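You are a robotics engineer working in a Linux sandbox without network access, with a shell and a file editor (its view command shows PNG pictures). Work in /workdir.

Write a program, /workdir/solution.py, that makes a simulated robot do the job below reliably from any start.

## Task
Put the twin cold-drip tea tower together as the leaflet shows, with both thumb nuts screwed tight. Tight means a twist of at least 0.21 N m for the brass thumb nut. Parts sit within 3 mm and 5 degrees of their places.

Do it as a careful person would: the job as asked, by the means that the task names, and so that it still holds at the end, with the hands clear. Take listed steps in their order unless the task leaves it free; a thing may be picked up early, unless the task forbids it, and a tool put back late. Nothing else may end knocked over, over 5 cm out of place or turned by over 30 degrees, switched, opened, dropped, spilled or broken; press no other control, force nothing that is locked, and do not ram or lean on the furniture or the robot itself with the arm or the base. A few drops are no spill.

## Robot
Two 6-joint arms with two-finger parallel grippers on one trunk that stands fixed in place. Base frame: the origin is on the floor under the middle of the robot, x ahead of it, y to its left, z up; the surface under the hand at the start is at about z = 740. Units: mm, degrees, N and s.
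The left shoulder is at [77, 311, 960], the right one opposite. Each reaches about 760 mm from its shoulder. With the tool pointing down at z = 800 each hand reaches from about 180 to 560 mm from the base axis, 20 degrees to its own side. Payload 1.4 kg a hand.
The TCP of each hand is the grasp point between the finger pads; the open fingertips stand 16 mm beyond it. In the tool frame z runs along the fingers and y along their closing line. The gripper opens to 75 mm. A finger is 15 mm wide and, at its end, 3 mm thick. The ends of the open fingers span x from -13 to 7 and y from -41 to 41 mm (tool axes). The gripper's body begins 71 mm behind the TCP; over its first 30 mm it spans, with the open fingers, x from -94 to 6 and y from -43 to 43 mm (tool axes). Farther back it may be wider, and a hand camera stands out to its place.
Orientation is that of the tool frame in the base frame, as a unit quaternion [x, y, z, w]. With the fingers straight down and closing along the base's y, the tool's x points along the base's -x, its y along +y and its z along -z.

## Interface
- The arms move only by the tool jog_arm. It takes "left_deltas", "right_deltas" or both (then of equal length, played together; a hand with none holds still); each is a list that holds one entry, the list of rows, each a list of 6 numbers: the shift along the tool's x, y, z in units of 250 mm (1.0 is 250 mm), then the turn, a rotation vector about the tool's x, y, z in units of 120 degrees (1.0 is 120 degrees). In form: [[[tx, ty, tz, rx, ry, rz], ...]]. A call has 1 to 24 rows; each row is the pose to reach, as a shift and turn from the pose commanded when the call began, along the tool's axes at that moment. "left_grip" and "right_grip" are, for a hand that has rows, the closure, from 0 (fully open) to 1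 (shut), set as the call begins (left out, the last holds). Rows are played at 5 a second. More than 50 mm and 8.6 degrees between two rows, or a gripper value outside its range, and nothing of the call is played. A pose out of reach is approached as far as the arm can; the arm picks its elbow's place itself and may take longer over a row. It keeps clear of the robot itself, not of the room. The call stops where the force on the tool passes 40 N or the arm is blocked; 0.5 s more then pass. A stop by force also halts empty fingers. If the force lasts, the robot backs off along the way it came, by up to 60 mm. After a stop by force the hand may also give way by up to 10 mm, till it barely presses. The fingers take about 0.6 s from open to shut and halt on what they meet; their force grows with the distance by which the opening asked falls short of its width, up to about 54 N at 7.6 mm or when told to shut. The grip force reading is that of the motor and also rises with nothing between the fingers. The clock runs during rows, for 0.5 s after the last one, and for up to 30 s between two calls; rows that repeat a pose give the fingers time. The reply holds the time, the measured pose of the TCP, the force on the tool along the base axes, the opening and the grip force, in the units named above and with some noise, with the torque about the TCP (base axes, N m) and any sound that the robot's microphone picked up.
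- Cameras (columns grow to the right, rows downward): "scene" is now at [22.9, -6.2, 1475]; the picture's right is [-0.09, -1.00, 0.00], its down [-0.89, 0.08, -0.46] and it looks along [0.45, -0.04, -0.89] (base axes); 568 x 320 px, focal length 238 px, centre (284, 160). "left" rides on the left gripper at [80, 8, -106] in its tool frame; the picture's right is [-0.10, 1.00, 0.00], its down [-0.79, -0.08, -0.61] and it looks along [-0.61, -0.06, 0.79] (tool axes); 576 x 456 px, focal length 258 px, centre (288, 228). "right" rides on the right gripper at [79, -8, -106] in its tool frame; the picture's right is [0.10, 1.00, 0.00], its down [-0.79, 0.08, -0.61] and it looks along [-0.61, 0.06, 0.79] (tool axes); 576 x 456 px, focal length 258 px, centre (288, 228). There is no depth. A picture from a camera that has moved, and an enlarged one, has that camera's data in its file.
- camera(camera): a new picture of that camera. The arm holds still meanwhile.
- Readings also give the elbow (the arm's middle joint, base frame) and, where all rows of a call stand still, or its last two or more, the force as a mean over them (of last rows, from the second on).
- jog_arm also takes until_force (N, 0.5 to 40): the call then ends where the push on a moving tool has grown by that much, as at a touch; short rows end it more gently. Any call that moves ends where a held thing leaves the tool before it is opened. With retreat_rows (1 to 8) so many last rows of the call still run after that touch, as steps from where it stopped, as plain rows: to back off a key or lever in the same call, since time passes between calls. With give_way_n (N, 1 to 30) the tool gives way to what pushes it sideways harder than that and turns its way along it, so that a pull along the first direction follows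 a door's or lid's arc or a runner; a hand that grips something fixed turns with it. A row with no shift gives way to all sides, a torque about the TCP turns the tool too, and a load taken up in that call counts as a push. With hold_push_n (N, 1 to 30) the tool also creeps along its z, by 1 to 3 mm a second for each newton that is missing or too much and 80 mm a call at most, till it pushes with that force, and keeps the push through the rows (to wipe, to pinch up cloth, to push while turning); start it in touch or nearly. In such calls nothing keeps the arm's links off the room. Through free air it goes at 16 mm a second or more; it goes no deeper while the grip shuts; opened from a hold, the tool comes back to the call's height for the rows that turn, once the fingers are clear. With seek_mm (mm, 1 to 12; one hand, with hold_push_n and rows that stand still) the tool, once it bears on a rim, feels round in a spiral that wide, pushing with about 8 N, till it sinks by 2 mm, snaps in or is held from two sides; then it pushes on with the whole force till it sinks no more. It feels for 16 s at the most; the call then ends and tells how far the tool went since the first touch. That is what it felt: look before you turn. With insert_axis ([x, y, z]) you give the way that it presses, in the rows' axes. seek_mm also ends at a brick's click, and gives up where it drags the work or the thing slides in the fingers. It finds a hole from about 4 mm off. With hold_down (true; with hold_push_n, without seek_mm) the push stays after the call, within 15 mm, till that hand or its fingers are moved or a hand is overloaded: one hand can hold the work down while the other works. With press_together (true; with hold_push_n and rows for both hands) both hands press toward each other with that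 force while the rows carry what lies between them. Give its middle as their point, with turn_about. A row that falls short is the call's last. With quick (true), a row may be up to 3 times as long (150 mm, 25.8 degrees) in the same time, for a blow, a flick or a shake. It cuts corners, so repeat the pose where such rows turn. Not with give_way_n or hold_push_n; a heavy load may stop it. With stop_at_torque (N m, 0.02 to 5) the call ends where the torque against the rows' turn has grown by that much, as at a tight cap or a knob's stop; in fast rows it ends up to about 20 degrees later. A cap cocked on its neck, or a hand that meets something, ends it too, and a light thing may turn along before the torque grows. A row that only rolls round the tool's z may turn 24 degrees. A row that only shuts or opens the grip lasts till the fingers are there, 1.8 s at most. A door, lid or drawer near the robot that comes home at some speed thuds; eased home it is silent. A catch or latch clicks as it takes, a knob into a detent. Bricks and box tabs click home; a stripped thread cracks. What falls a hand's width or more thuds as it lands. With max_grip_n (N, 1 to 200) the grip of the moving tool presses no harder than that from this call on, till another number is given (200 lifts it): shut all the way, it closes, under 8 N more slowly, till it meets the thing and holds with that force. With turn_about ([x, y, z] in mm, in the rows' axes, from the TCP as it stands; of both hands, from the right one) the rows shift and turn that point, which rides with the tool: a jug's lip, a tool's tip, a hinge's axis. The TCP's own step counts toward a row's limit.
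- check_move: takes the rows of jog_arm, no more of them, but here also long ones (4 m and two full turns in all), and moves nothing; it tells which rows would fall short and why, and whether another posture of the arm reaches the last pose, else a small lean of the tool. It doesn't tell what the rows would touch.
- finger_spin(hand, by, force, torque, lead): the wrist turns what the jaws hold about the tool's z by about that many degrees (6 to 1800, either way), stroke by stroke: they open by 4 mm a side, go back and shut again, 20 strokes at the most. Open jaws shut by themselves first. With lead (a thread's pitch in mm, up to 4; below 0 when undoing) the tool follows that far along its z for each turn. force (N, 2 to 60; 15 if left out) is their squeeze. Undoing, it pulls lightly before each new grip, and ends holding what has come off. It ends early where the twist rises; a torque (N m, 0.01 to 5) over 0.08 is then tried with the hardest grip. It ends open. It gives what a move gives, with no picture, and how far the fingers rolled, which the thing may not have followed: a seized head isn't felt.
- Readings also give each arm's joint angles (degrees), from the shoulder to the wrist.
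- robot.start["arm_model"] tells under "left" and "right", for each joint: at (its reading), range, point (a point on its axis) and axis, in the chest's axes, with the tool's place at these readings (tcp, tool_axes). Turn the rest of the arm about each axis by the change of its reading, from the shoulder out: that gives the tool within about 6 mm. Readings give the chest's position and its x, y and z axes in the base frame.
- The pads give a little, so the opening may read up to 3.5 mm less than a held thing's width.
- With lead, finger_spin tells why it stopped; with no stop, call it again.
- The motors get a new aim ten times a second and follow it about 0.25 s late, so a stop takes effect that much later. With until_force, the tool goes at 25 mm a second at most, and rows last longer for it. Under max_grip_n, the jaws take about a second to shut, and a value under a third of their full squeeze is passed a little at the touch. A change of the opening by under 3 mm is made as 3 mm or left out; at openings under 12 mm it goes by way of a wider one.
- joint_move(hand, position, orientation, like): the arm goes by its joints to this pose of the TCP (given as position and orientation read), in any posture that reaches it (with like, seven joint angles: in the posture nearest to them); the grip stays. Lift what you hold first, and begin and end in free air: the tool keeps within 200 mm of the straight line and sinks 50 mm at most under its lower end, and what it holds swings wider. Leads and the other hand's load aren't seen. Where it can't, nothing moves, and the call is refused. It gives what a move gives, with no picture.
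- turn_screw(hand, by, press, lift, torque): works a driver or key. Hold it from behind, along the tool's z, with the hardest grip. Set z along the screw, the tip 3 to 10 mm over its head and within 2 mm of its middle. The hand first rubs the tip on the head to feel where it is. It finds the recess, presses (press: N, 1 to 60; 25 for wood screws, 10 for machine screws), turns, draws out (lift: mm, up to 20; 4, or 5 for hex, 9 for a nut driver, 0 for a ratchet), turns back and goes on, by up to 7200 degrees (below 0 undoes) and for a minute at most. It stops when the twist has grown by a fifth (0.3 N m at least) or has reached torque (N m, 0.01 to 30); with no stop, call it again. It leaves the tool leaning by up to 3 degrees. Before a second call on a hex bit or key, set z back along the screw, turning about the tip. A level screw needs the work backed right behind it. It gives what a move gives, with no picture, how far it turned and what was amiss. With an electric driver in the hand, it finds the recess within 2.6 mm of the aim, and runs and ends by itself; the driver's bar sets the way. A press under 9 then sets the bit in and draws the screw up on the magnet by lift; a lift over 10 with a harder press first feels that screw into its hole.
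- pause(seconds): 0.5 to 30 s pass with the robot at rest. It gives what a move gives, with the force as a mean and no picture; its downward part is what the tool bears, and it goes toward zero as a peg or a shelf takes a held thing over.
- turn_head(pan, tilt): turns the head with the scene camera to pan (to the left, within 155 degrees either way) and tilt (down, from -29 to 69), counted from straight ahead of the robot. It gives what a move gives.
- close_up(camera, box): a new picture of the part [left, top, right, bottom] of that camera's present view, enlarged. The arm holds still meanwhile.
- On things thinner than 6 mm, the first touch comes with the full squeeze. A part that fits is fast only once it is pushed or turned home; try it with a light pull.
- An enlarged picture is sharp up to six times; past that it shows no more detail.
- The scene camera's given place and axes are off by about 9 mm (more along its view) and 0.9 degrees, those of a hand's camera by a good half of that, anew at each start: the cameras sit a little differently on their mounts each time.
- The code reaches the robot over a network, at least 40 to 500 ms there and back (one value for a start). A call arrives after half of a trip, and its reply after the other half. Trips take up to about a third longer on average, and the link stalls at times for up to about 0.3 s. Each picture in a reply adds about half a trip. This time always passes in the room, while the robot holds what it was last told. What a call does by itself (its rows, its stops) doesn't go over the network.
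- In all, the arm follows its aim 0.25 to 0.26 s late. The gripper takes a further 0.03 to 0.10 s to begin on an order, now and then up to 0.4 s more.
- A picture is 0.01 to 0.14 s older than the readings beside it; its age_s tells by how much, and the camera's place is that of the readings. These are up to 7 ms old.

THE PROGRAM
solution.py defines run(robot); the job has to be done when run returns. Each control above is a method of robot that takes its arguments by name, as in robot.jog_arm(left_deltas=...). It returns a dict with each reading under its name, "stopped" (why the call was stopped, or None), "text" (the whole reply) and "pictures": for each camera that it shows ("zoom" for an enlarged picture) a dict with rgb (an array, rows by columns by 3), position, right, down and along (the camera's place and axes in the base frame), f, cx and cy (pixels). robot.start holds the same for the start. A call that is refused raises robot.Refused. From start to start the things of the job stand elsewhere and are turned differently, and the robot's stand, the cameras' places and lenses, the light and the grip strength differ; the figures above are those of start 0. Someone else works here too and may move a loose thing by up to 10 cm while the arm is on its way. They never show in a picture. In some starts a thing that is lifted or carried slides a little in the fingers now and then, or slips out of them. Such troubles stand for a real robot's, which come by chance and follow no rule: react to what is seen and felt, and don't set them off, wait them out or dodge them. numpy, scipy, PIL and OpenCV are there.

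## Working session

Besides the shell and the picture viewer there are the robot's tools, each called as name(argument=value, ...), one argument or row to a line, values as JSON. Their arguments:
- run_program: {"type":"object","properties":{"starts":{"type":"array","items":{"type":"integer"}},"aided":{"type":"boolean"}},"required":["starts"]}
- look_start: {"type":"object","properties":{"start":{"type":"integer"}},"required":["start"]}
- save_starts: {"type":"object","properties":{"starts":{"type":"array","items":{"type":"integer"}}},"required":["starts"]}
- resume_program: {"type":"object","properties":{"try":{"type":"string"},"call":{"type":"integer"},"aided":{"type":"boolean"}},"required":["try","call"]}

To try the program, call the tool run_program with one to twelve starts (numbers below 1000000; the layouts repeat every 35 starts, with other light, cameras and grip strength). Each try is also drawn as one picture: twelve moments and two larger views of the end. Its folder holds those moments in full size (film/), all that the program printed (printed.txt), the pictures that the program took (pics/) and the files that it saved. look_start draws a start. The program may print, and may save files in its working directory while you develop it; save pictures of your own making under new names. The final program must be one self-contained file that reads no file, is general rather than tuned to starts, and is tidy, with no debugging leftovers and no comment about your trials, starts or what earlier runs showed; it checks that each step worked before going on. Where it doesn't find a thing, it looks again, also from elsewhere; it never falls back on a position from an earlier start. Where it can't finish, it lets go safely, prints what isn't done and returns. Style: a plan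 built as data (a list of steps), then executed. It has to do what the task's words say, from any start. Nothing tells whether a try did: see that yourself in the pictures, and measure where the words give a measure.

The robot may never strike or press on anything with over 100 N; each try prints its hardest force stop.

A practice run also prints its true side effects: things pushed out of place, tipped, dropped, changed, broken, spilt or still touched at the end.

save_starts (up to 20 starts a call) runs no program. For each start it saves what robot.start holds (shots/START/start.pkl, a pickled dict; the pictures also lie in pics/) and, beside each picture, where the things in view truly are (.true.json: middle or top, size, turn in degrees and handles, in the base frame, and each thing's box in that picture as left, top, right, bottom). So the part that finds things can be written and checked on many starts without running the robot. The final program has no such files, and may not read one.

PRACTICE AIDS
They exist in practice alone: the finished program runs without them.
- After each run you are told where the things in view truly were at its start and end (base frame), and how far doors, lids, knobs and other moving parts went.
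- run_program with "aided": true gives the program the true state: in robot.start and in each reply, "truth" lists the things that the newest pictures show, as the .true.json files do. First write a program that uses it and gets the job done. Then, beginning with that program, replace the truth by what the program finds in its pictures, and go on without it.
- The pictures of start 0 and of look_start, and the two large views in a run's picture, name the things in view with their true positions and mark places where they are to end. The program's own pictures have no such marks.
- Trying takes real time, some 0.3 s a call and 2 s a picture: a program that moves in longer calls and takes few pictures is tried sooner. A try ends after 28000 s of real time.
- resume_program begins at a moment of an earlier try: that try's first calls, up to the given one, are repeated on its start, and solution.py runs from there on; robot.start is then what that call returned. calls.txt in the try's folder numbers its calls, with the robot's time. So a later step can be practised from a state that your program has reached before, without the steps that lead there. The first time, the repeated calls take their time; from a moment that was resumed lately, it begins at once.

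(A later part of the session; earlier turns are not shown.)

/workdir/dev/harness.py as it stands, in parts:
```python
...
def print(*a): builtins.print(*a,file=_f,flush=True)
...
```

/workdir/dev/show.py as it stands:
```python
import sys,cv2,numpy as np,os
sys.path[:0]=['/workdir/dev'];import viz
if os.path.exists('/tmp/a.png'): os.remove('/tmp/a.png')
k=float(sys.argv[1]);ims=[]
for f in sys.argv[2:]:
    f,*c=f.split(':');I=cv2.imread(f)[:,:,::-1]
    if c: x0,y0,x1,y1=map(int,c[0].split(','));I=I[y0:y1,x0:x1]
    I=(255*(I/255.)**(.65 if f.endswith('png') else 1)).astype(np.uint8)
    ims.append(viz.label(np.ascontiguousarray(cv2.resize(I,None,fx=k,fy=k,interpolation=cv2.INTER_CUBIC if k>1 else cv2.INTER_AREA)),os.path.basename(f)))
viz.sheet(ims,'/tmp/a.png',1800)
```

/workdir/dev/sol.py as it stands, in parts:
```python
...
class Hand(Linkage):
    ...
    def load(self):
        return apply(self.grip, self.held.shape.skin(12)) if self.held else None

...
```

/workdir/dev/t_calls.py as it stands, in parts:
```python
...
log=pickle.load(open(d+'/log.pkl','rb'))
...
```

View /tmp/a.png

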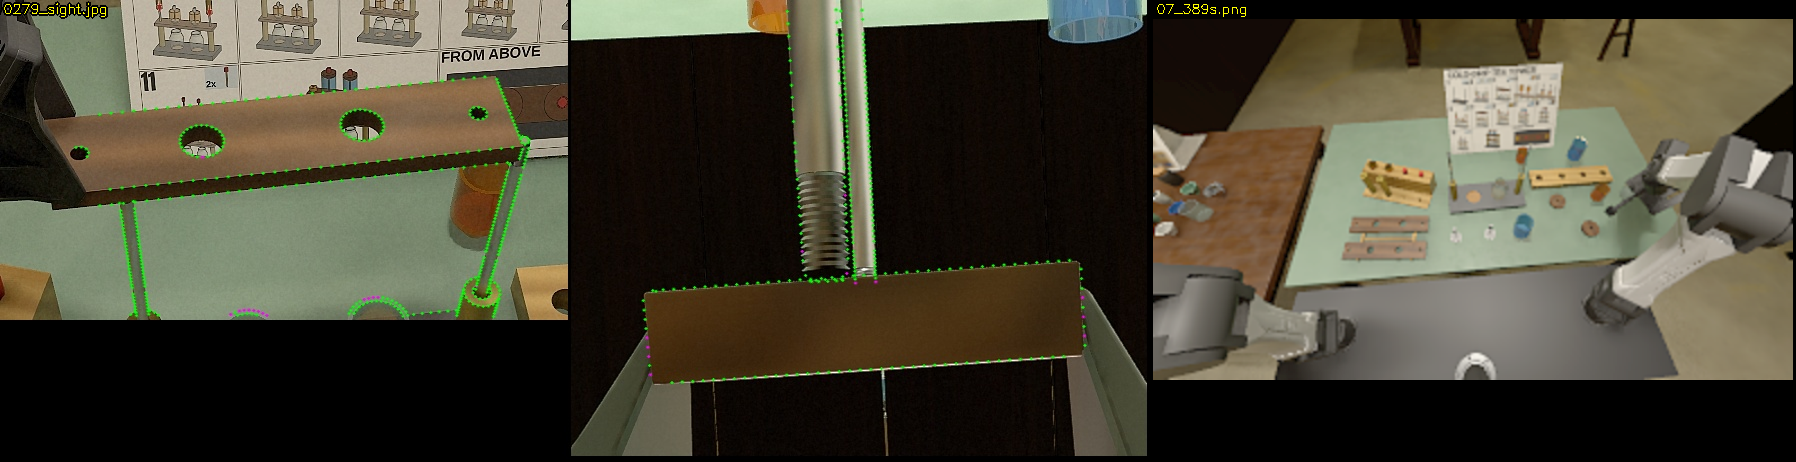

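```bash
cd /workdir; sed -n '250,262p' runs/042_start452/out.txt | cut -c1-170; ls runs/042_start420; grep -n "" runs/042_start420/out.txt | grep -v "locate\|doubt\| head \|flipped\|lead " | awk -F: '$1>700 && $1<880' | cut -c1-170 | tail -70; grep -h "grip change" runs/04[2]_*/out.txt | wc -l
```

```text
  #268 tower 2 0.85 436 [0.11 -0.27 0 0 0 0.05]
  #271    locate shelf 2 [0.95 0.91] [99 199]
  #271    locate shelf 7 [0.96 0.91] [101 199]
  #271 sight sh:0.91/199 TW:0.91/229 | sh:0.96/99 TW:0.88/157
  #271 doubt [0.69 0.25 0.49] grip change [-0.95 -0.66 -0.08 -0.07 2.9 0.16]
  #271 head -0.48 0.14
  #271    flipped False
  #279    locate shelf 2 [0.97 0.95] [97 199]
  #279    locate shelf 7 [0.97 0.95] [97 199]
  #279 sight sh:0.95/199 TW:0.91/250 | sh:0.95/97 TW:0.95/162
  #279 doubt [0.77 0.23 0.52] grip change [0.19 0.04 -0.53 0.07 -0.64 0.09]
  #279 head -0.48 0.14
  #279 hover 29.20 1.06 [21.88 -13.39 138.62 1.11 -2.25 2.94]
calls.txt
ck_0063.pkl
ck_0102.pkl
ck_0137.pkl
ck_0176.pkl
ck_0215.pkl
ck_0277.pkl
ck_0307.pkl
ck_0345.pkl
ck_0382.pkl
ck_0418.pkl
ck_0465.pkl
ck_0501.pkl
ck_0584.pkl
ck_0643.pkl
film
film.png
log.pkl
out.txt
pics
printed.txt
solution.py
truth.txt
v
726:  #607 at grasp [1.57 -2.29 -0.83 -0.16 0.06 -0.2]
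727:  #608 shut [1.41 -2.21 -0.56 0.09 0.21 0.02] 28.30
728:  #610 tower 2 0.83 503 [-0.2 -0.2 0 0 0 0.01]
731:  #613 sight nu:0.87/85 TW:0.63/134 | nu:0.00/5 TW:0.93/155
737:  #621 sight nu:0.84/85 TW:0.75/171 | nu:0.00/6 TW:0.90/155
740:  #621 hover 1.08 3.42 [0.13 -1.07 13.92 0.06 0.12 0.13]
744:  #629 sight nu:0.83/87 TW:0.75/174 | nu:0.00/5 TW:0.92/149
747:  #629 hover 0.23 5.98 [-0.1 -0.21 16.48 -0.09 0.38 -0.03]
748:  #630 lower 3.50 8.00 height 5.99 [-0.14 -0.16 5.99 0.08 0.28 -0.07] [1 0.5 -0.2]
751:  #632 sight nu:0.74/58 TW:0.77/157 | nu:0.00/6 TW:0.89/152
754:  #632 entered? [0.58 6.66] 10.50
755:  #632 home? 0.58 6.66
756:  #633 lower 0 3.50 height 2.46 [-0.18 -0.44 2.46 -0.01 0.28 0.11] [-0.3 1.3 -0.4]
759:  #635 sight nu:0.81/33 TW:0.74/153 | nu:0.00/6 TW:0.89/150
762:  #635 home? 0.66 2.60
763:  #636 lower 0 3.50 height 2.49 [-0.45 -0.46 2.49 -0.01 0.29 0.06] [0.4 0.1 0.9]
766:  #638 sight nu:0.82/31 TW:0.75/153 | nu:0.00/6 TW:0.88/151
769:  #638 home? 0.60 2.42
772:  #643 seated TW:0.75/181 nu:0.83/109 | TW:0.92/142 nu:0.90/79
773:  #643 seated 0.26 1.35 [-0.17 -0.2 1.35 0 0 0]
774:CK done 14 [#643 t1128 real1554 cpu103 283MB]
775:STEP 15 fit part: nut at 112 mm along, 254 mm up
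776:  #643 grasp left 25.80 10.82 [508.99 311.09 820] [13.5 30 6] 80.00 [-4.18 -4.18 14.54] [347.3 71.77 993.5]
779:  #646 confirm nu:0.96/143 | nu:0.92/61
780:  #646 confirmed [-0.78 0.48 0.17 -0.09 0.07 0]
782:  #650 at grasp [0.38 -1.1 0.16 -0.15 0.03 -0.12]
783:  #651 shut [-1.02 -0.34 1.12 0.22 -0.14 0.22] 28.20
784:  #653 tower 2 0.83 505 [-0.03 -0.07 0 0 0 0.01]
785:   STOP 654 jog_arm stopped in row 6 (left hand): the held thing left the tool; the commanded pose is now the measured one
786:   TEXT 654 ['heard: thud', 'stopped in row 6 (left hand): the held thing left the tool; the commanded pose is now the measured one']
787:fit part: nut at 112 mm along, 254 mm up: stopped in row 6 (left hand): the held thing left the tool; the commanded pose is now the measured one
788:  #663 tower 2 0.84 720 [0.27 0.46 0 0 0 -0.05]
794:  #663 searching {'nut': 1} [476.53 154.73 775]
795:  #666 found nut [450.78 161.79 763.4] 77.13 [0.72 0.51 61] 1.31
796:  #668 grasp left -0.17 3.92 [458.5 162.91 765.18] [11 30 9] 90.00 [9 0 11] [303 -75 754.7]
799:  #671 confirm nu:0.62/134 | nu:0.61/53
800:  #671 confirmed [1.03 -0.83 3.58 0.13 -16.65 -0.02]
801:fit part: nut at 112 mm along, 254 mm up: the nut has moved
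802:  #678 tower 2 0.84 720 [0.31 0.43 0 0 0 -0.07]
803:  #678 grasp left 8.95 4.89 [454.94 161.56 765.39] [11 30 9] 90.00 [9 0 11] [274 -81.93 754.7]
806:  #681 confirm nu:0.59/126 | nu:0.48/44
807:  #681 confirmed [-1.69 -0 -0.57 1.09 -8.46 -0.01]
809:  #684 at grasp [1.04 0.02 -0.29 -0.01 0.11 -0.08]
810:  #685 shut [1.64 -0.32 -0.08 0.18 -0.13 -0.27] 0.00
811:fit part: nut at 112 mm along, 254 mm up: the fingers missed the nut
812:  #694 tower 2 0.84 720 [0.12 0.05 0 0 0 -0.04]
821:  #694 searching {'nut': 1} [450.05 160.67 774.27]
822:  #697 found nut [430.76 318.21 763.42] 81.83 [0.68 0.52 61] 1.20
823:  #699 grasp left 6.95 4.98 [438.59 319.39 764.56] [11 30 9] 50.00 [6.89 0 16.79] [347.3 71.77 993.5]
826:  #703 confirm nu:0.27/140 | nu:0.49/14
827:fit part: nut at 112 mm along, 254 mm up: the nut is not where it was
828:  #710 tower 2 0.84 720 [0.27 0.26 0 0 0 -0.02]
835:  #710 searching {'nut': 1} [430.76 318.21 778.42]
836:  #713 found nut [323.47 358.84 753.39] 91.21 [0.81 0.54 51] 1.59
839:  #719 confirm nu:0.56/116 | nu:0.40/61
840:  #719 confirmed [1.25 0.19 -0.5 -0.68 -5.24 0.01]
841:fit part: nut at 112 mm along, 254 mm up: no hand can take the nut to its place
842:  #726 tower 2 0.84 720 [0.27 0.3 0 0 0 -0.02]
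843:  #726 gone nut [323.71 359.41 752.88] 0.50 33
847:  #726 searching {'nut': 1} [460.36 226.98 777.87]
861:  #728 searching {'nut': 1} [491.55 411.65 769.7]
862:  #731 found nut [321.47 358.64 755.99] 91.23 [0.65 0.87 54] 1.44
865:  #737 confirm nu:0.67/116 | nu:0.39/61
866:  #737 confirmed [0.3 -2.46 3.93 -1.59 5.38 -0.02]
867:fit part: nut at 112 mm along, 254 mm up: no hand can take the nut to its place
868:  #744 tower 2 0.84 720 [0.28 0.38 0 0 0 -0.05]
869:  #744 gone nut [323.47 362.63 754.86] 0.47 33
877:  #744 searching {'nut': 1} [457.48 217.58 777.76]
878:  #747 found nut [450 194.93 763.86] 86.79 [0.7 0.49 58] 1.23
879:  #749 grasp left 10.78 5.68 [457.91 196.09 764.3] [11 30 9] 70.00 [8.17 2.19 14.08] [347.3 71.77 993.5]
1181
```

```bash
cd /workdir; cat src/60_survey.py; sed -n '/^def take_stock/,/^def survey/p' src/65_calibration.py
```

```text
# ---------------------------------------------------------------------------- finding things

FIELD = (110, 900), (-760, 680)
MAP_STEP = 1.2

# Logarithms of red and of blue over green, against the table's, and how far each may stray.
TINTS = {
    "base": (0.18, 0.19, 0.08, 0.10), "shelf": (0.38, 0.00, 0.16, 0.22), "spacer": (0.34, -0.85, 0.16, 0.45),
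    "flask": (0.045, 0.06, 0.10, 0.11), "chamber": (0.85, -1.10, 0.35, 0.80), "filter": (0.17, 0.17, 0.08, 0.10),
    "tank": (-0.37, 0.47, 0.28, 0.22), "lid": (0.50, -0.13, 0.22, 0.28), "needle": (1.30, -0.25, 0.55, 0.50),
    "nut": (0.55, -1.30, 0.22, 0.75), "caddy": (0.45, -0.70, 0.20, 0.50), "rack": (0.42, -0.45, 0.14, 0.30),
    "leaflet": (0.19, 0.13, 0.08, 0.10),
}
STOCK = {"leaflet": 1, "caddy": 1, "rack": 1, "shelf": 2, "tank": 2, "chamber": 2, "lid": 2, "filter": 2, "flask": 2,
         "spacer": 4, "nut": 2, "needle": 2}
TOPPLES = {"tank": (48, 70, 90, 180), "chamber": (54, 72, 90, 180), "flask": (90, 180), "filter": (100,),
           "needle": (85,), "nut": (90,), "spacer": (90,)}
TIPPY, GLASS, WOOD_TINTED = {"tank", "chamber"}, {"tank", "chamber", "flask"}, {"nut", "spacer", "lid"}
CLEAR = 1.18          # the least merit, from outline and colour, with which a thing counts as found
CADDY_PLACES = ([("spacer", x, 0, 8) for x in (-90, -30, 30, 90)] + [("nut", x, 60, 80) for x in (-90, -30)]
                + [("needle", x, 60, 3) for x in (30, 90)])


def overhead(rig, xs=FIELD[0], ys=FIELD[1], zoom=3.0):
    """The head's view of a part of the table, put together from close-ups and turned to look straight down."""
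    eye, size = rig.eye(None), np.array(rig.head_lens["rgb"].shape[1::-1])
    down = pose([[0, -1, 0], [-1, 0, 0], [0, 0, -1]], eye[:3, 3])
    f = (eye[2, 3] - TABLE) / MAP_STEP
    corners = np.array(list(itertools.product(xs, ys, [TABLE])))
    local = apply(inverse(down), corners)[:, :2] / MAP_STEP
    centre, extent = -local.min(0), np.ptp(local, axis=0).astype(int)
    rays = (inverse(eye) @ down)[:3, :3] @ np.array([[1, 0, 0.5 - centre[0]], [0, 1, 0.5 - centre[1]], [0, 0, f]])
    pixels = np.clip(rig.pixels(None, corners), 0, size)
    low, high, span = pixels.min(0), pixels.max(0), np.round(size / zoom)
    starts = [np.clip(np.linspace(a, b - s, int(np.ceil((b - a - 2) / (s - 2)))) if b - a > s else [(a + b - s) / 2], 0, n - s)
              for a, b, s, n in zip(low, high, span, size)]
    rgb = np.zeros((extent[1], extent[0], 3), np.uint8)
    for corner in itertools.product(*starts):
        tile = rig.snap(None, np.r_[np.floor(corner), np.floor(corner) + span])
        lens = np.array([[tile["f"], 0, tile["cx"] - 0.5], [0, tile["f"], tile["cy"] - 0.5], [0, 0, 1]])
        cv2.warpPerspective(np.ascontiguousarray(tile["rgb"]), lens @ rays, tuple(extent), rgb,
                            cv2.INTER_LINEAR | cv2.WARP_INVERSE_MAP, cv2.BORDER_TRANSPARENT)
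    return rig.view(None, rgb, f, centre, camera_pose(rig.head_lens), inverse(eye) @ down)


def table_tint(tints):
    """The tint that prevails among those of points on the table."""
    return np.median(tints[np.abs(tints - np.median(tints, 0)).max(1) < 0.3], 0)


class TableMap:
    """What an overhead view tells of the table: its extent, where it is bare, and what has changed since the first such view."""

    def __init__(self, rig, view):
        self.view, self.camera, self.first = view, rig.eye(None) @ view.turn, rig.map.first if rig.map else view.rgb
        tints = cv2.blur(view.tints(), (5, 5))
        bare = np.abs(tints - table_tint(tints[::9, ::9].reshape(-1, 2))).max(2) < 0.13
        self.distances = MAP_STEP * cv2.distanceTransform(bare.astype(np.uint8), cv2.DIST_L2, 3)
        corner = self.camera[:2, 3] + MAP_STEP * view.centre[::-1]
        xs, ys = (corner[k] - MAP_STEP * np.flatnonzero((self.distances > 8).mean(1 - k) > 0.12) for k in (0, 1))
        self.extent = np.array([(FIELD[0][0], xs.max()), (ys.min(), ys.max())])
        now, then = (np.log(cv2.blur(np.float32(rgb), (3, 3)) + 15) for rgb in (view.rgb, self.first))
        self.changed = cv2.blur(np.abs(now - then).max(2), (5, 5)) > 0.06

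    def look_past(self, things):
        """Takes the table to be bare under and behind the things."""
        bare = np.uint8(self.distances > 0)
        for thing in things:
            outline = thing.centre() + 1.3 * (thing.corners() - thing.centre())
            cv2.fillConvexPoly(bare, cv2.convexHull(np.int32(self.view.project(apply(inverse(self.camera), outline)))), 1)
        self.distances = MAP_STEP * cv2.distanceTransform(bare, cv2.DIST_L2, 3)

    def at(self, image, points):
        return self.view.pick(image, self.view.project(apply(inverse(self.camera), points)))

    def inside(self, points):
        return np.minimum(points[..., :2] - self.extent[:, 0], self.extent[:, 1] - points[..., :2]).min(-1)

    def bare_around(self, points):
        """How far it is from beneath each point to the nearest spot that is not bare table."""
        return np.minimum(self.at(self.distances, points * (1, 1, 0) + TABLE * UP), self.inside(points) - 15)

    def unseen(self, points, things):
        return ~self.view.visible(self.camera, apply(inverse(self.camera), points), planes_of(things))

    def may_be_new(self, points, unseen):
        """Whether something may have come to be at each set of points."""
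        return unseen | (self.at(self.changed, points).mean(-1) > 0.6)


def resting_poses(kind, toppled):
    """The ways in which a thing may rest on the table with its middle over the origin."""
    shape = SHAPES[kind]
    if kind in BULKY:
        turns = spin(2, np.arange(*BULKY[kind], 3) * DEG)
    elif toppled:
        turns = [spin(2, a * DEG) @ spin(1, tilt * DEG) for tilt in TOPPLES[kind] for a in range(0, 360, 12 if tilt < 180 else 360)]
    else:
        turns = [np.eye(4)]
    lift = 9 if kind == "shelf" else 0
    return [moved(T, np.r_[-apply(T, shape.centre())[:2], TABLE + lift - apply(T, np.vstack(shape.corners))[:, 2].min()]) for T in turns]


def with_ledges(rig, spots):
    """The spots on the table, and above them those on the flat tops of known things."""
    layers = [spots]
    for thing in [thing for thing in rig.things if thing.kind in BULKY and thing.kind != "leaflet"]:
        for planes, corners in zip(thing.planes(), thing.shape.corners):
            top = apply(thing.T, corners)[:, 2].max()
            if np.ptp(corners[:, 1]) > 30:
                layers.append(spots[((spots + (top - 4) * UP) @ planes[:, :3].T + planes[:, 3]).max(1) < 0] + (top - TABLE) * UP)
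    return np.vstack(layers)


class Scan:
    """The search for one kind of thing in a region of the table that a view shows."""

    def __init__(self, rig, view, kind, region):
        self.rig, self.view, self.kind, self.shape, self.mishap = rig, view, kind, SHAPES[kind], kind in rig.lost
        self.camera, self.others = rig.eye(view.hand) @ view.turn, planes_of(rig.things)
        self.back, self.step = inverse(self.camera), 8 if kind in BULKY else 3.5
        self.spots = np.stack(np.meshgrid(*(np.arange(*span, self.step) for span in region), 0), -1).reshape(-1, 3)
        ground = apply(self.back, self.spots[::max(1, len(self.spots) // 1500)] + TABLE * UP)
        self.ground = ground[view.visible(self.camera, ground, self.others)]
        self.swatches = np.vstack([self.shape.core()[:16], np.outer([5, 8, 10, 12, 14] * (kind in TIPPY), UP)])

    def likeness(self):
        """How much each pixel's tint is the kind's. From a hand's camera, sheen may wash it out toward white."""
        tints, (own, white, leeways) = self.view.tints(), np.float32([TINTS[self.kind][:2], TINTS["leaflet"][:2], TINTS[self.kind][2:]])
        tints -= table_tint(self.view.pick(tints, self.view.project(self.ground)))
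        alike = [(1 - 0.3 * sheen) / (1 + (((tints - own - sheen * (white - own)) / leeways) ** 2).sum(2) ** 2)
                 for sheen in ((0, 0.35, 0.65) if self.view.hand else (0,))]
        return np.where(self.view.covered, 0.5, np.max(alike, 0))

    def pixels(self, T, points, spots):
        return self.view.project(apply(self.back @ T, points).astype(np.float32) + np.float32(spots @ self.camera[:3, :3])[:, None])

    def colours(self, T, spots):
        return self.view.pick(self.likeness, self.pixels(T, self.swatches, spots)).mean(1)

    def scores(self, T, spots, colours):
        """How much the picture looks like the thing at a pose shifted to each of the spots."""
        points, normals, _, scale = self.view.outline(self.camera, self.shape, moved(T, spots[colours.argmax()]), self.others[:0], 1.75 * self.step)
        if len(points) < 10:
            return 0 * colours
        blur = min((0, 1.2, 2.5, 5), key=lambda b: abs(b - 0.4 * self.step * scale))
        pixels, contrast = self.pixels(T, points, spots), 1
        if self.mishap and self.kind in WOOD_TINTED:
            inner, outer = (self.view.pick(self.likeness, pixels + side * self.step * scale * normals) for side in SIDES)
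            contrast = np.minimum(0.3 + 1.4 * np.abs(inner - outer).mean(1), 1)
        return self.view.match(pixels, normals, blur) * (0.4 + 0.6 * colours) * contrast

    def candidates(self):
        """The poses that look most like the thing, with their scores, best first."""
        if len(self.ground) < 20:
            return []
        mishap, view, groups, found = self.mishap, self.view, [], []
        poses = resting_poses(self.kind, False) + (resting_poses(self.kind, True) if self.kind in (self.rig.lost | TIPPY) & set(TOPPLES) else [])
        spots = with_ledges(self.rig, self.spots) if mishap else self.spots
        near = apply(poses[0], self.shape.core()).mean(0) + 3 * self.step * np.array([(0, 0, 0), (1, 0, 0), (-1, 0, 0), (0, 1, 0), (0, -1, 0)])
        pixels = self.pixels(np.eye(4), near, spots)
        spots = spots[view.inside(pixels[:, 0], -15) & (view.pick(self.likeness, pixels).max(1) > 0.5)]
        spots = spots[np.any([view.visible(self.camera, apply(self.back, spots + point), self.others) for point in near[1:]], 0)]
        cells = np.floor(spots / (0.042 * self.step * np.median(np.linalg.norm(self.ground, axis=1)))) @ (1, 1000, 0.001)
        for members in (np.float32(spots[cells == cell]) for cell in np.unique(cells)):
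            unseen = mishap and self.rig.map.unseen(members + (TABLE + 12) * UP, self.rig.things)
            for T in poses:
                colours = self.colours(T, members)
                if self.kind not in TIPPY and (members[0, 2] > 0 or not standing(T)):
                    colours *= self.rig.map.may_be_new(apply(T, self.swatches[:8]) + members[:, None], unseen & bool(view.hand))
                if colours.max() > 0.3:
                    good = colours > 0.55 * colours.max()
                    groups.append((T, members[good], colours[good]))
        for T, members, colours in sorted(groups, key=lambda group: -group[2].max())[:600]:
            scores = self.scores(T, members, colours)
            for _ in range(2):
                at = members[scores.argmax()]
                found.append((scores.max(), moved(T, at)))
                scores[np.linalg.norm(members - at, axis=1) < 30] = 0
        return sorted(found, key=lambda entry: -entry[0])

    def suspicion(self, skin):
        """How much it tells against a lost part that it would be partly out of sight, on top of something or under the robot."""
        if self.view.hand:
            unseen = 1 - self.view.visible(self.camera, apply(self.back, skin), self.others).mean()
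        else:
            unseen = hidden(skin, self.camera[:3, 3], self.others).mean() * (self.kind not in TIPPY)
        raised = skin[:, 2].min() > TABLE + 6 and self.kind not in TIPPY
        return 1.6 * max(unseen - 0.1, 0) + 0.3 * raised + 0.8 * (skin[:, 0].mean() < 165)

    def merit(self, thing, sighting):
        """How sure it is that a fitted thing is there. What is hidden, unsteady or was refuted before counts against it."""
        here = np.zeros((1, 3))
        score = min(self.scores(thing.T, here, self.colours(thing.T, here))[0], 0.95)
        if self.mishap and self.kind not in BULKY:
            score -= self.suspicion(apply(thing.T, self.shape.skin(8)))
        poise = 0 if standing(thing.T) else -0.05 if thing.T[2, 2] < np.cos(40 * DEG) else -0.3
        refutations = sum(k == self.kind and np.linalg.norm(centre - thing.centre()) < 25 for k, centre in self.rig.refuted)
        sharpness = 2 * (sighting.quality - 0.66) if self.view.hand and self.kind not in GLASS else 0
        missing = max(0, (80 if self.kind in BULKY and self.kind != "leaflet" else 40) - sighting.count)
        TRACE(thing, [sighting.quality, score, sighting.count])
        return sighting.quality + score + sharpness + poise - 0.2 * refutations - 0.012 * missing


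def overlaps(thing, others):
    inner = np.c_[apply(thing.T, thing.shape.core()), np.ones(len(thing.shape.core()))]
    return any(((other.planes() @ inner.T).max(1).min(0) < -1).mean() > 0.1
               or other.kind == thing.kind and np.linalg.norm(other.centre() - thing.centre()) < 25 for other in others)


def find(rig, view, kind, count, region=FIELD, calibrated=True):
    """Adds up to count things of a kind that the view clearly shows and that are not known yet. Doubtful ones become leads."""
    scan, fitted, tried, added = Scan(rig, view, kind, region), [], [], []
    for score, T in scan.candidates():
        thing = Thing(SHAPES[kind], T, kind)
        if len(tried) >= 5 * count + 3 + 6 * scan.mishap or score < 0.25:
            break
        if sum(np.linalg.norm(thing.centre() - centre) < 30 for centre in tried) < (2 if standing(T) else 6) and not overlaps(thing, rig.things):
            tried.append(thing.centre())
            fit = Fit(rig, {thing: 5}, calibrated)
            sighting = fit.spot(view, thing, least=0.5)
            fit.commit()
            ray = scan.camera[:3, 3] - thing.centre()
            thing.T = moved(thing.T, ray / ray[2] * max(TABLE - thing.corners()[:, 2].min() - 1.5, 0))
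            if sighting.used:
                fitted.append((scan.merit(thing, sighting), thing))
    for merit, thing in sorted(fitted, key=lambda entry: -entry[0]):
        if len(added) < count and not overlaps(thing, rig.things):
            NOTE("found" if merit > CLEAR else "lead", kind, thing.centre(), float(np.degrees(np.arccos(np.clip(thing.T[2, 2], -1, 1)))), thing.__dict__.get("note"), float(merit))
            if merit > CLEAR:
                added.append(thing)
                rig.things.append(thing)
            elif not view.hand and all(k != kind or np.linalg.norm(place - thing.centre()) > 25 for k, place in rig.leads):
                rig.leads.append((kind, thing.centre()))
    return added


def locate(rig, views, thing, reaches, against_tower=False, either_way=False):
    """Fits a thing to the views within each of the reaches, if need be end for end too. Gives the best fit or None, and the sightings.

    A shelf is first fitted to the head's view, as a hand's may show no more than its end."""
    outcomes, believed = [], thing.T
    order = sorted(views, key=lambda view: thing.kind == "shelf" and view.hand is not None)
    turned = believed @ moved(spin(1, np.pi), 2 * thing.shape.core().mean(0) * UP)
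    for (rank, reach), thing.T in itertools.product(enumerate(reaches), [believed] + [turned] * either_way):
        if rank < 2 or not outcomes:
            fit = Fit(rig, {thing: reach})
            for view in views * against_tower:
                fit.spot_tower(view, {thing}, least=0.4)
            seen = {view: fit.spot(view, thing, least=0.42) for view in order}
            sightings = [seen[view] for view in views]
            NOTE("   locate", thing.kind, reach, [s.quality for s in sightings], [s.count for s in sightings])
            if any(s.used for s in sightings):
                quality = np.average([s.quality for s in sightings], weights=[min(s.count, 100) for s in sightings])
                outcomes.append((quality - 0.04 * (rank + (thing.T is turned)), fit, sightings))
    thing.T = believed
    return max(outcomes, key=lambda outcome: outcome[0], default=(0, None, sightings))[1:]
def take_stock(rig, hints=()):
    """Checks all that is known from above, and looks for what is lacking, from close by if need be."""
    for hand in rig.hands:
        rig.travel(hand, PARKED)
    view, caddy = overhead(rig), caddy_of(rig)
    rig.map = TableMap(rig, view)
    if not follow_tower(rig, view):
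        raise Trouble("the tower is not to be seen")
    for thing in [thing for thing in rig.loose() if not in_caddy(caddy, thing)]:
        fit = Fit(rig, {thing: 1.5})
        sighting = fit.spot(view, thing, least=0.5)
        if not sighting.used and sighting.count > 25:
            NOTE("gone", thing.kind, thing.centre(), sighting.quality, sighting.count)
            load = [t for t in rig.loose() if thing is caddy and in_caddy(caddy, t)]
            if thing is caddy:
                rig.caddy_load = [(t.kind, *apply(inverse(caddy.T), t.T[:3, 3])) for t in load]
            rig.things = [t for t in rig.things if t not in load + [thing]]
    gather(rig, view, hints=hints)
    rig.map.look_past(thing for thing in rig.loose() if thing.kind not in BULKY and not in_caddy(caddy_of(rig), thing))
    rig.fences = [UNSURVEYED]
    try:
        leads, rig.leads = rig.leads + [(kind, apply(T, SHAPES[kind].centre())) for kind, T in hints], []
        searches = [({kind}, around(place + 15 * UP, 25)) for kind, place in leads[:8]]
        for kinds, points in searches + [(set(STOCK) - {"leaflet", "rack"}, patch) for patch in patches_to_search(rig)]:
            if kinds & set(lacking(rig)):
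                NOTE("searching", str(lacking(rig)), points.mean(0))
                for view in look_closely(rig, points, 150):
                    gather(rig, view, points.mean(0)[:2, None] + (-200, 200), hints)
        rig.lost |= set(lacking(rig))
        for hand in rig.hands:
            rig.travel(hand, PARKED)
    finally:
        rig.fences = []


def trestle_under(things):
    """The low frame on which the shelves lie at first, as far as it is beneath them."""
    return [Thing(TRESTLE, moved(t.T, (TABLE - t.T[2, 3]) * UP)) for t in things if t.kind == "shelf" and t.T[2, 3] > TABLE + 5]


def survey(rig, _):
```

```bash
cd /workdir; cat runs/042_start420/truth.txt | cut -c1-1500 | tail -30; tail -5 runs/042_start420/printed.txt; grep -h "grip change" runs/042_*/out.txt | wc -l; for d in runs/042_* runs/039_* runs/037_*; do awk '/^STEP (6|13) /{f=1;n=0} /^CK done/{f=0} f&&/doubt/{if(n++==0)print FILENAME,$0}' $d/out.txt; done | sed 's/.*grip change//' | awk '{print $5}' | sort -n | tr '\n' ' '
```

```text
1181
-3.1 -3.03 -2.83 -1.89 -1.79 -0.55 -0.41 -0.4 -0.32 -0.31 -0.31 -0.3 -0.29 -0.28 -0.27 -0.27 -0.16 -0.12 -0.09 -0.07 -0.06 -0.06 -0.06 -0.06 -0.05 -0.05 -0.05 -0.04 -0.04 -0.04 -0.03 -0.03 -0.03 -0.03 -0.03 -0.02 -0.01 -0.01 -0.01 -0 0.01 0.04 0.04 0.06 0.08 0.09 0.09 0.09 0.1 0.11 0.15 0.15 0.15 0.18 0.18 0.19 0.23 0.24 0.24 0.25 0.27 0.38 0.48 0.49 0.53 0.53 0.79 0.86 2.9 
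```

View /workdir/runs/042_start420/film/11_1603s.png

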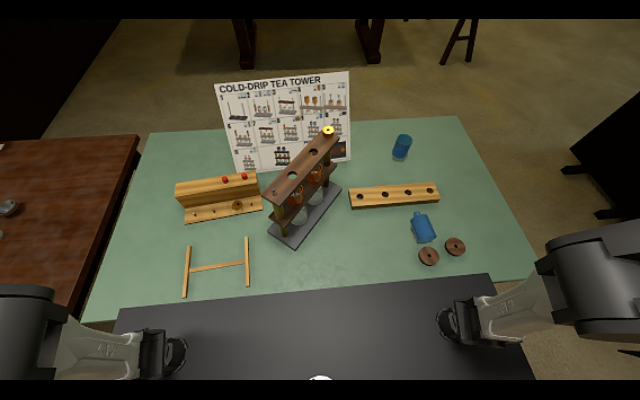

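```bash
cd /workdir; ls -la runs/042_start420/truth.txt; ls runs/042_start420/v | tail -50 | tr '\n' ' '; python3 dev/show.py 0.8 runs/042_start420/v/0671_confirm.jpg runs/042_start420/v/0681_confirm.jpg; sed -n '/"nut"/,+6p' src/20_shapes.py | head -40; sed -n '/def caddy/,+16p' src/20_shapes.py
```

```text
-rw-r--r-- 1 agent agent 0 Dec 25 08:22 runs/042_start420/truth.txt
0761_search.jpg 0761_search.pkl 0764_search.jpg 0764_search.pkl 0770_confirm.jpg 0770_confirm.pkl 0777_map.jpg 0777_map.pkl 0780_search.jpg 0780_search.pkl 0786_confirm.jpg 0786_confirm.pkl 0794_map.jpg 0794_map.pkl 0797_search.jpg 0797_search.pkl 0803_confirm.jpg 0803_confirm.pkl 0810_map.jpg 0810_map.pkl 0813_search.jpg 0813_search.pkl 0820_confirm.jpg 0820_confirm.pkl 0828_map.jpg 0828_map.pkl 0832_confirm.jpg 0832_confirm.pkl 0840_map.jpg 0840_map.pkl 0843_search.jpg 0843_search.pkl 0848_confirm.jpg 0848_confirm.pkl 0855_map.jpg 0855_map.pkl 0857_search.jpg 0857_search.pkl 0862_confirm.jpg 0862_confirm.pkl 0869_map.jpg 0869_map.pkl 0880_map.jpg 0880_map.pkl 0883_search.jpg 0883_search.pkl 0890_confirm.jpg 0890_confirm.pkl 0893_end.jpg 0893_end.pkl     "nut": Shape().lathe([(14.7, 0), (14.7, 16)], [(14.7, 0), (14.7, 16), (4.1, 0), (4.1, 16)]),
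    "needle": Shape().lathe([(2, 0), (2, 77), (8.8, 77), (8.8, 93), (7.3, 95)], [(8.8, 77), (7.3, 95)]),
    "caddy": caddy_shape(),
    "rack": Shape().box((-148, 148), (-35, 35), (0, 28)),
    "leaflet": leaflet_shape(),
}
# The things that are not round, and the headings in degrees at which they are looked for.
def caddy_shape():
    shape = Shape().box((-125, 125), (-25, 85), (0, 8)).box((-125, 125), (35, 85), (8, 80))
    for x in (-90, -30, 30, 90):
        shape.box((x - 6, x + 6), (-6, 6), (8, 25), edges=False)
    return shape


def leaflet_shape():
    corners = [(-212, 2, 3), (212, 2, 3), (212, 155, 265), (-212, 155, 265)]
    shape = Shape().hull(np.array(corners + [(-212, 175, 0), (212, 175, 0)], float))
    for k in range(4):
        shape.line(corners[k - 1], corners[k])
    return shape


SHAPES = {
    "base": base_shape(),
```

View /tmp/a.png

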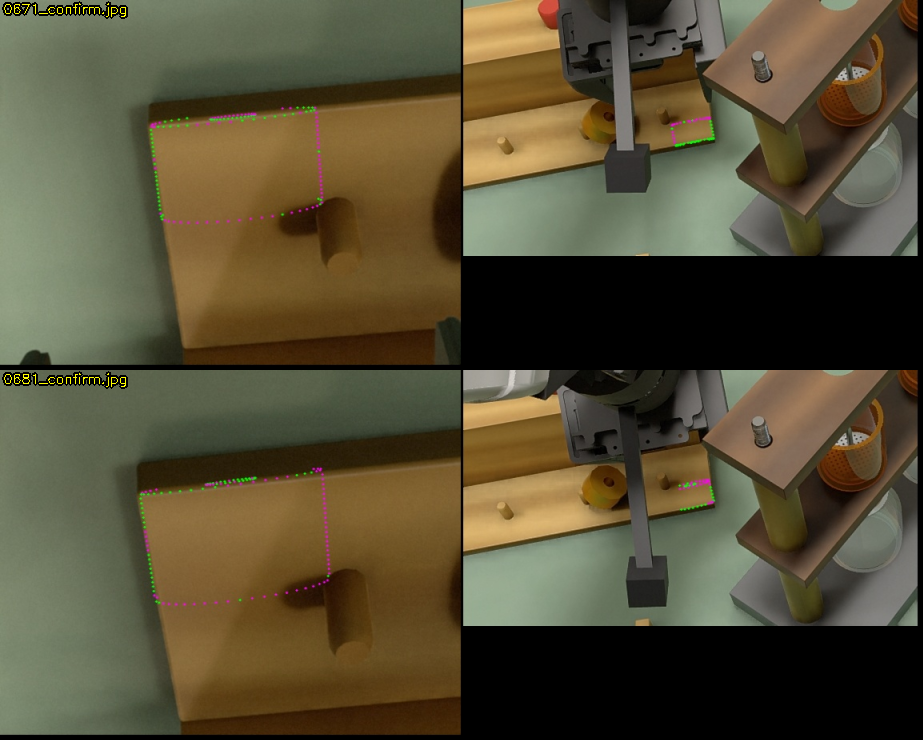

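```bash
cd /workdir; cat dev/t_calls.py; python3 - <<'E'
import pickle
L=[]
with open('runs/042_start452/log.pkl','rb') as f:
    try:
        while True: L.append(pickle.load(f))
    except EOFError: pass
if len(L)==1: L=L[0]
print(len(L), type(L[0]))
import numpy as np
for k,e in enumerate(L):
    if k+1 in (450,452,455,458,461,464,470,480,496):
        name,args,rep=e[:3] if not isinstance(e,dict) else (e.get('control'),e.get('args'),e.get('reply'))
        print(k+1,name,rep.get('left_joint angles'),rep.get('left_position'),[l for l in rep.get('text','').split('\n') if not l.startswith(('left_','right_','chest','head','t:'))])
E
```

```text
import sys;sys.path[:0]=['dev']
from off import *
import pickle
d,a,b,hand=sys.argv[1],int(sys.argv[2]),int(sys.argv[3]),sys.argv[4]
log=pickle.load(open(d+'/log.pkl','rb'))
P=lambda r:pose(Rotation.from_quat(r[hand+'_orientation']).as_matrix(),r[hand+'_position'])
T0=None
for n in range(a,b+1):
    name,kw,r=log[n]
    if hand+'_position' not in r or name=='close_up': continue
    T=P(r);T0=T if T0 is None else T0
    rows=kw.get(hand+'_deltas')
    print(n,name,len(rows[0]) if rows is not None else '-',kw.get(hand+'_grip',''),T[:3,3].round(1),(Rotation.from_matrix(T[:3,:3]@T0[:3,:3].T).as_rotvec()/DEG).round(1),r[hand+'_contact_force'],r[hand+'_width'],(r.get('stopped') or '')[:50])
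498 <class 'tuple'>
450 jog_arm [13.1, 30.8, 0.0, 117.1, -87.6, 21.5, 25.1] [469.7, 38.9, 1034.2] ["left joints allow a turn about the tool's z of: [0.0, 0.0]"]
452 jog_arm [13.1, 31.0, 0.0, 116.7, -88.9, 21.5, 26.3] [469.7, 38.8, 1038.2] ["left joints allow a turn about the tool's z of: [0.0, 0.0]"]
455 joint_move [12.6, 30.7, 0.0, 116.9, -88.1, 21.1, 25.9] [470.5, 42.2, 1036.5] []
458 joint_move [7.2, 34.2, 0.0, 118.7, -85.8, 22.0, 20.7] [498.2, 83.4, 997.3] []
461 joint_move [0.9, 37.8, 0.0, 119.7, -86.0, 23.1, 17.3] [522.1, 134.6, 965.1] []
464 joint_move [-4.0, 40.5, 0.0, 120.8, -85.6, 24.4, 14.4] [536.0, 176.7, 939.5] []
470 joint_move [-12.6, 45.8, 0.0, 122.0, -85.3, 26.3, 9.3] [547.6, 253.4, 892.6] []
480 jog_arm [-23.3, 50.3, 0.0, 122.8, -88.3, 28.6, 3.9] [546.7, 349.2, 862.8] ['left hand out of reach, approached as far as the arm can: row 2 (row 2: joint 4 at its end (1 is at the shoulder); short by 19.0 mm and 3.0 degrees)', "left joints allow a turn about the tool's z of: [10.0, -110.0]"]
496 jog_arm [-25.9, 50.0, 0.0, 122.6, -88.4, 28.1, 1.4] [545.8, 372.5, 866.0] ["left joints allow a turn about the tool's z of: [10.0, -110.0]"]
```

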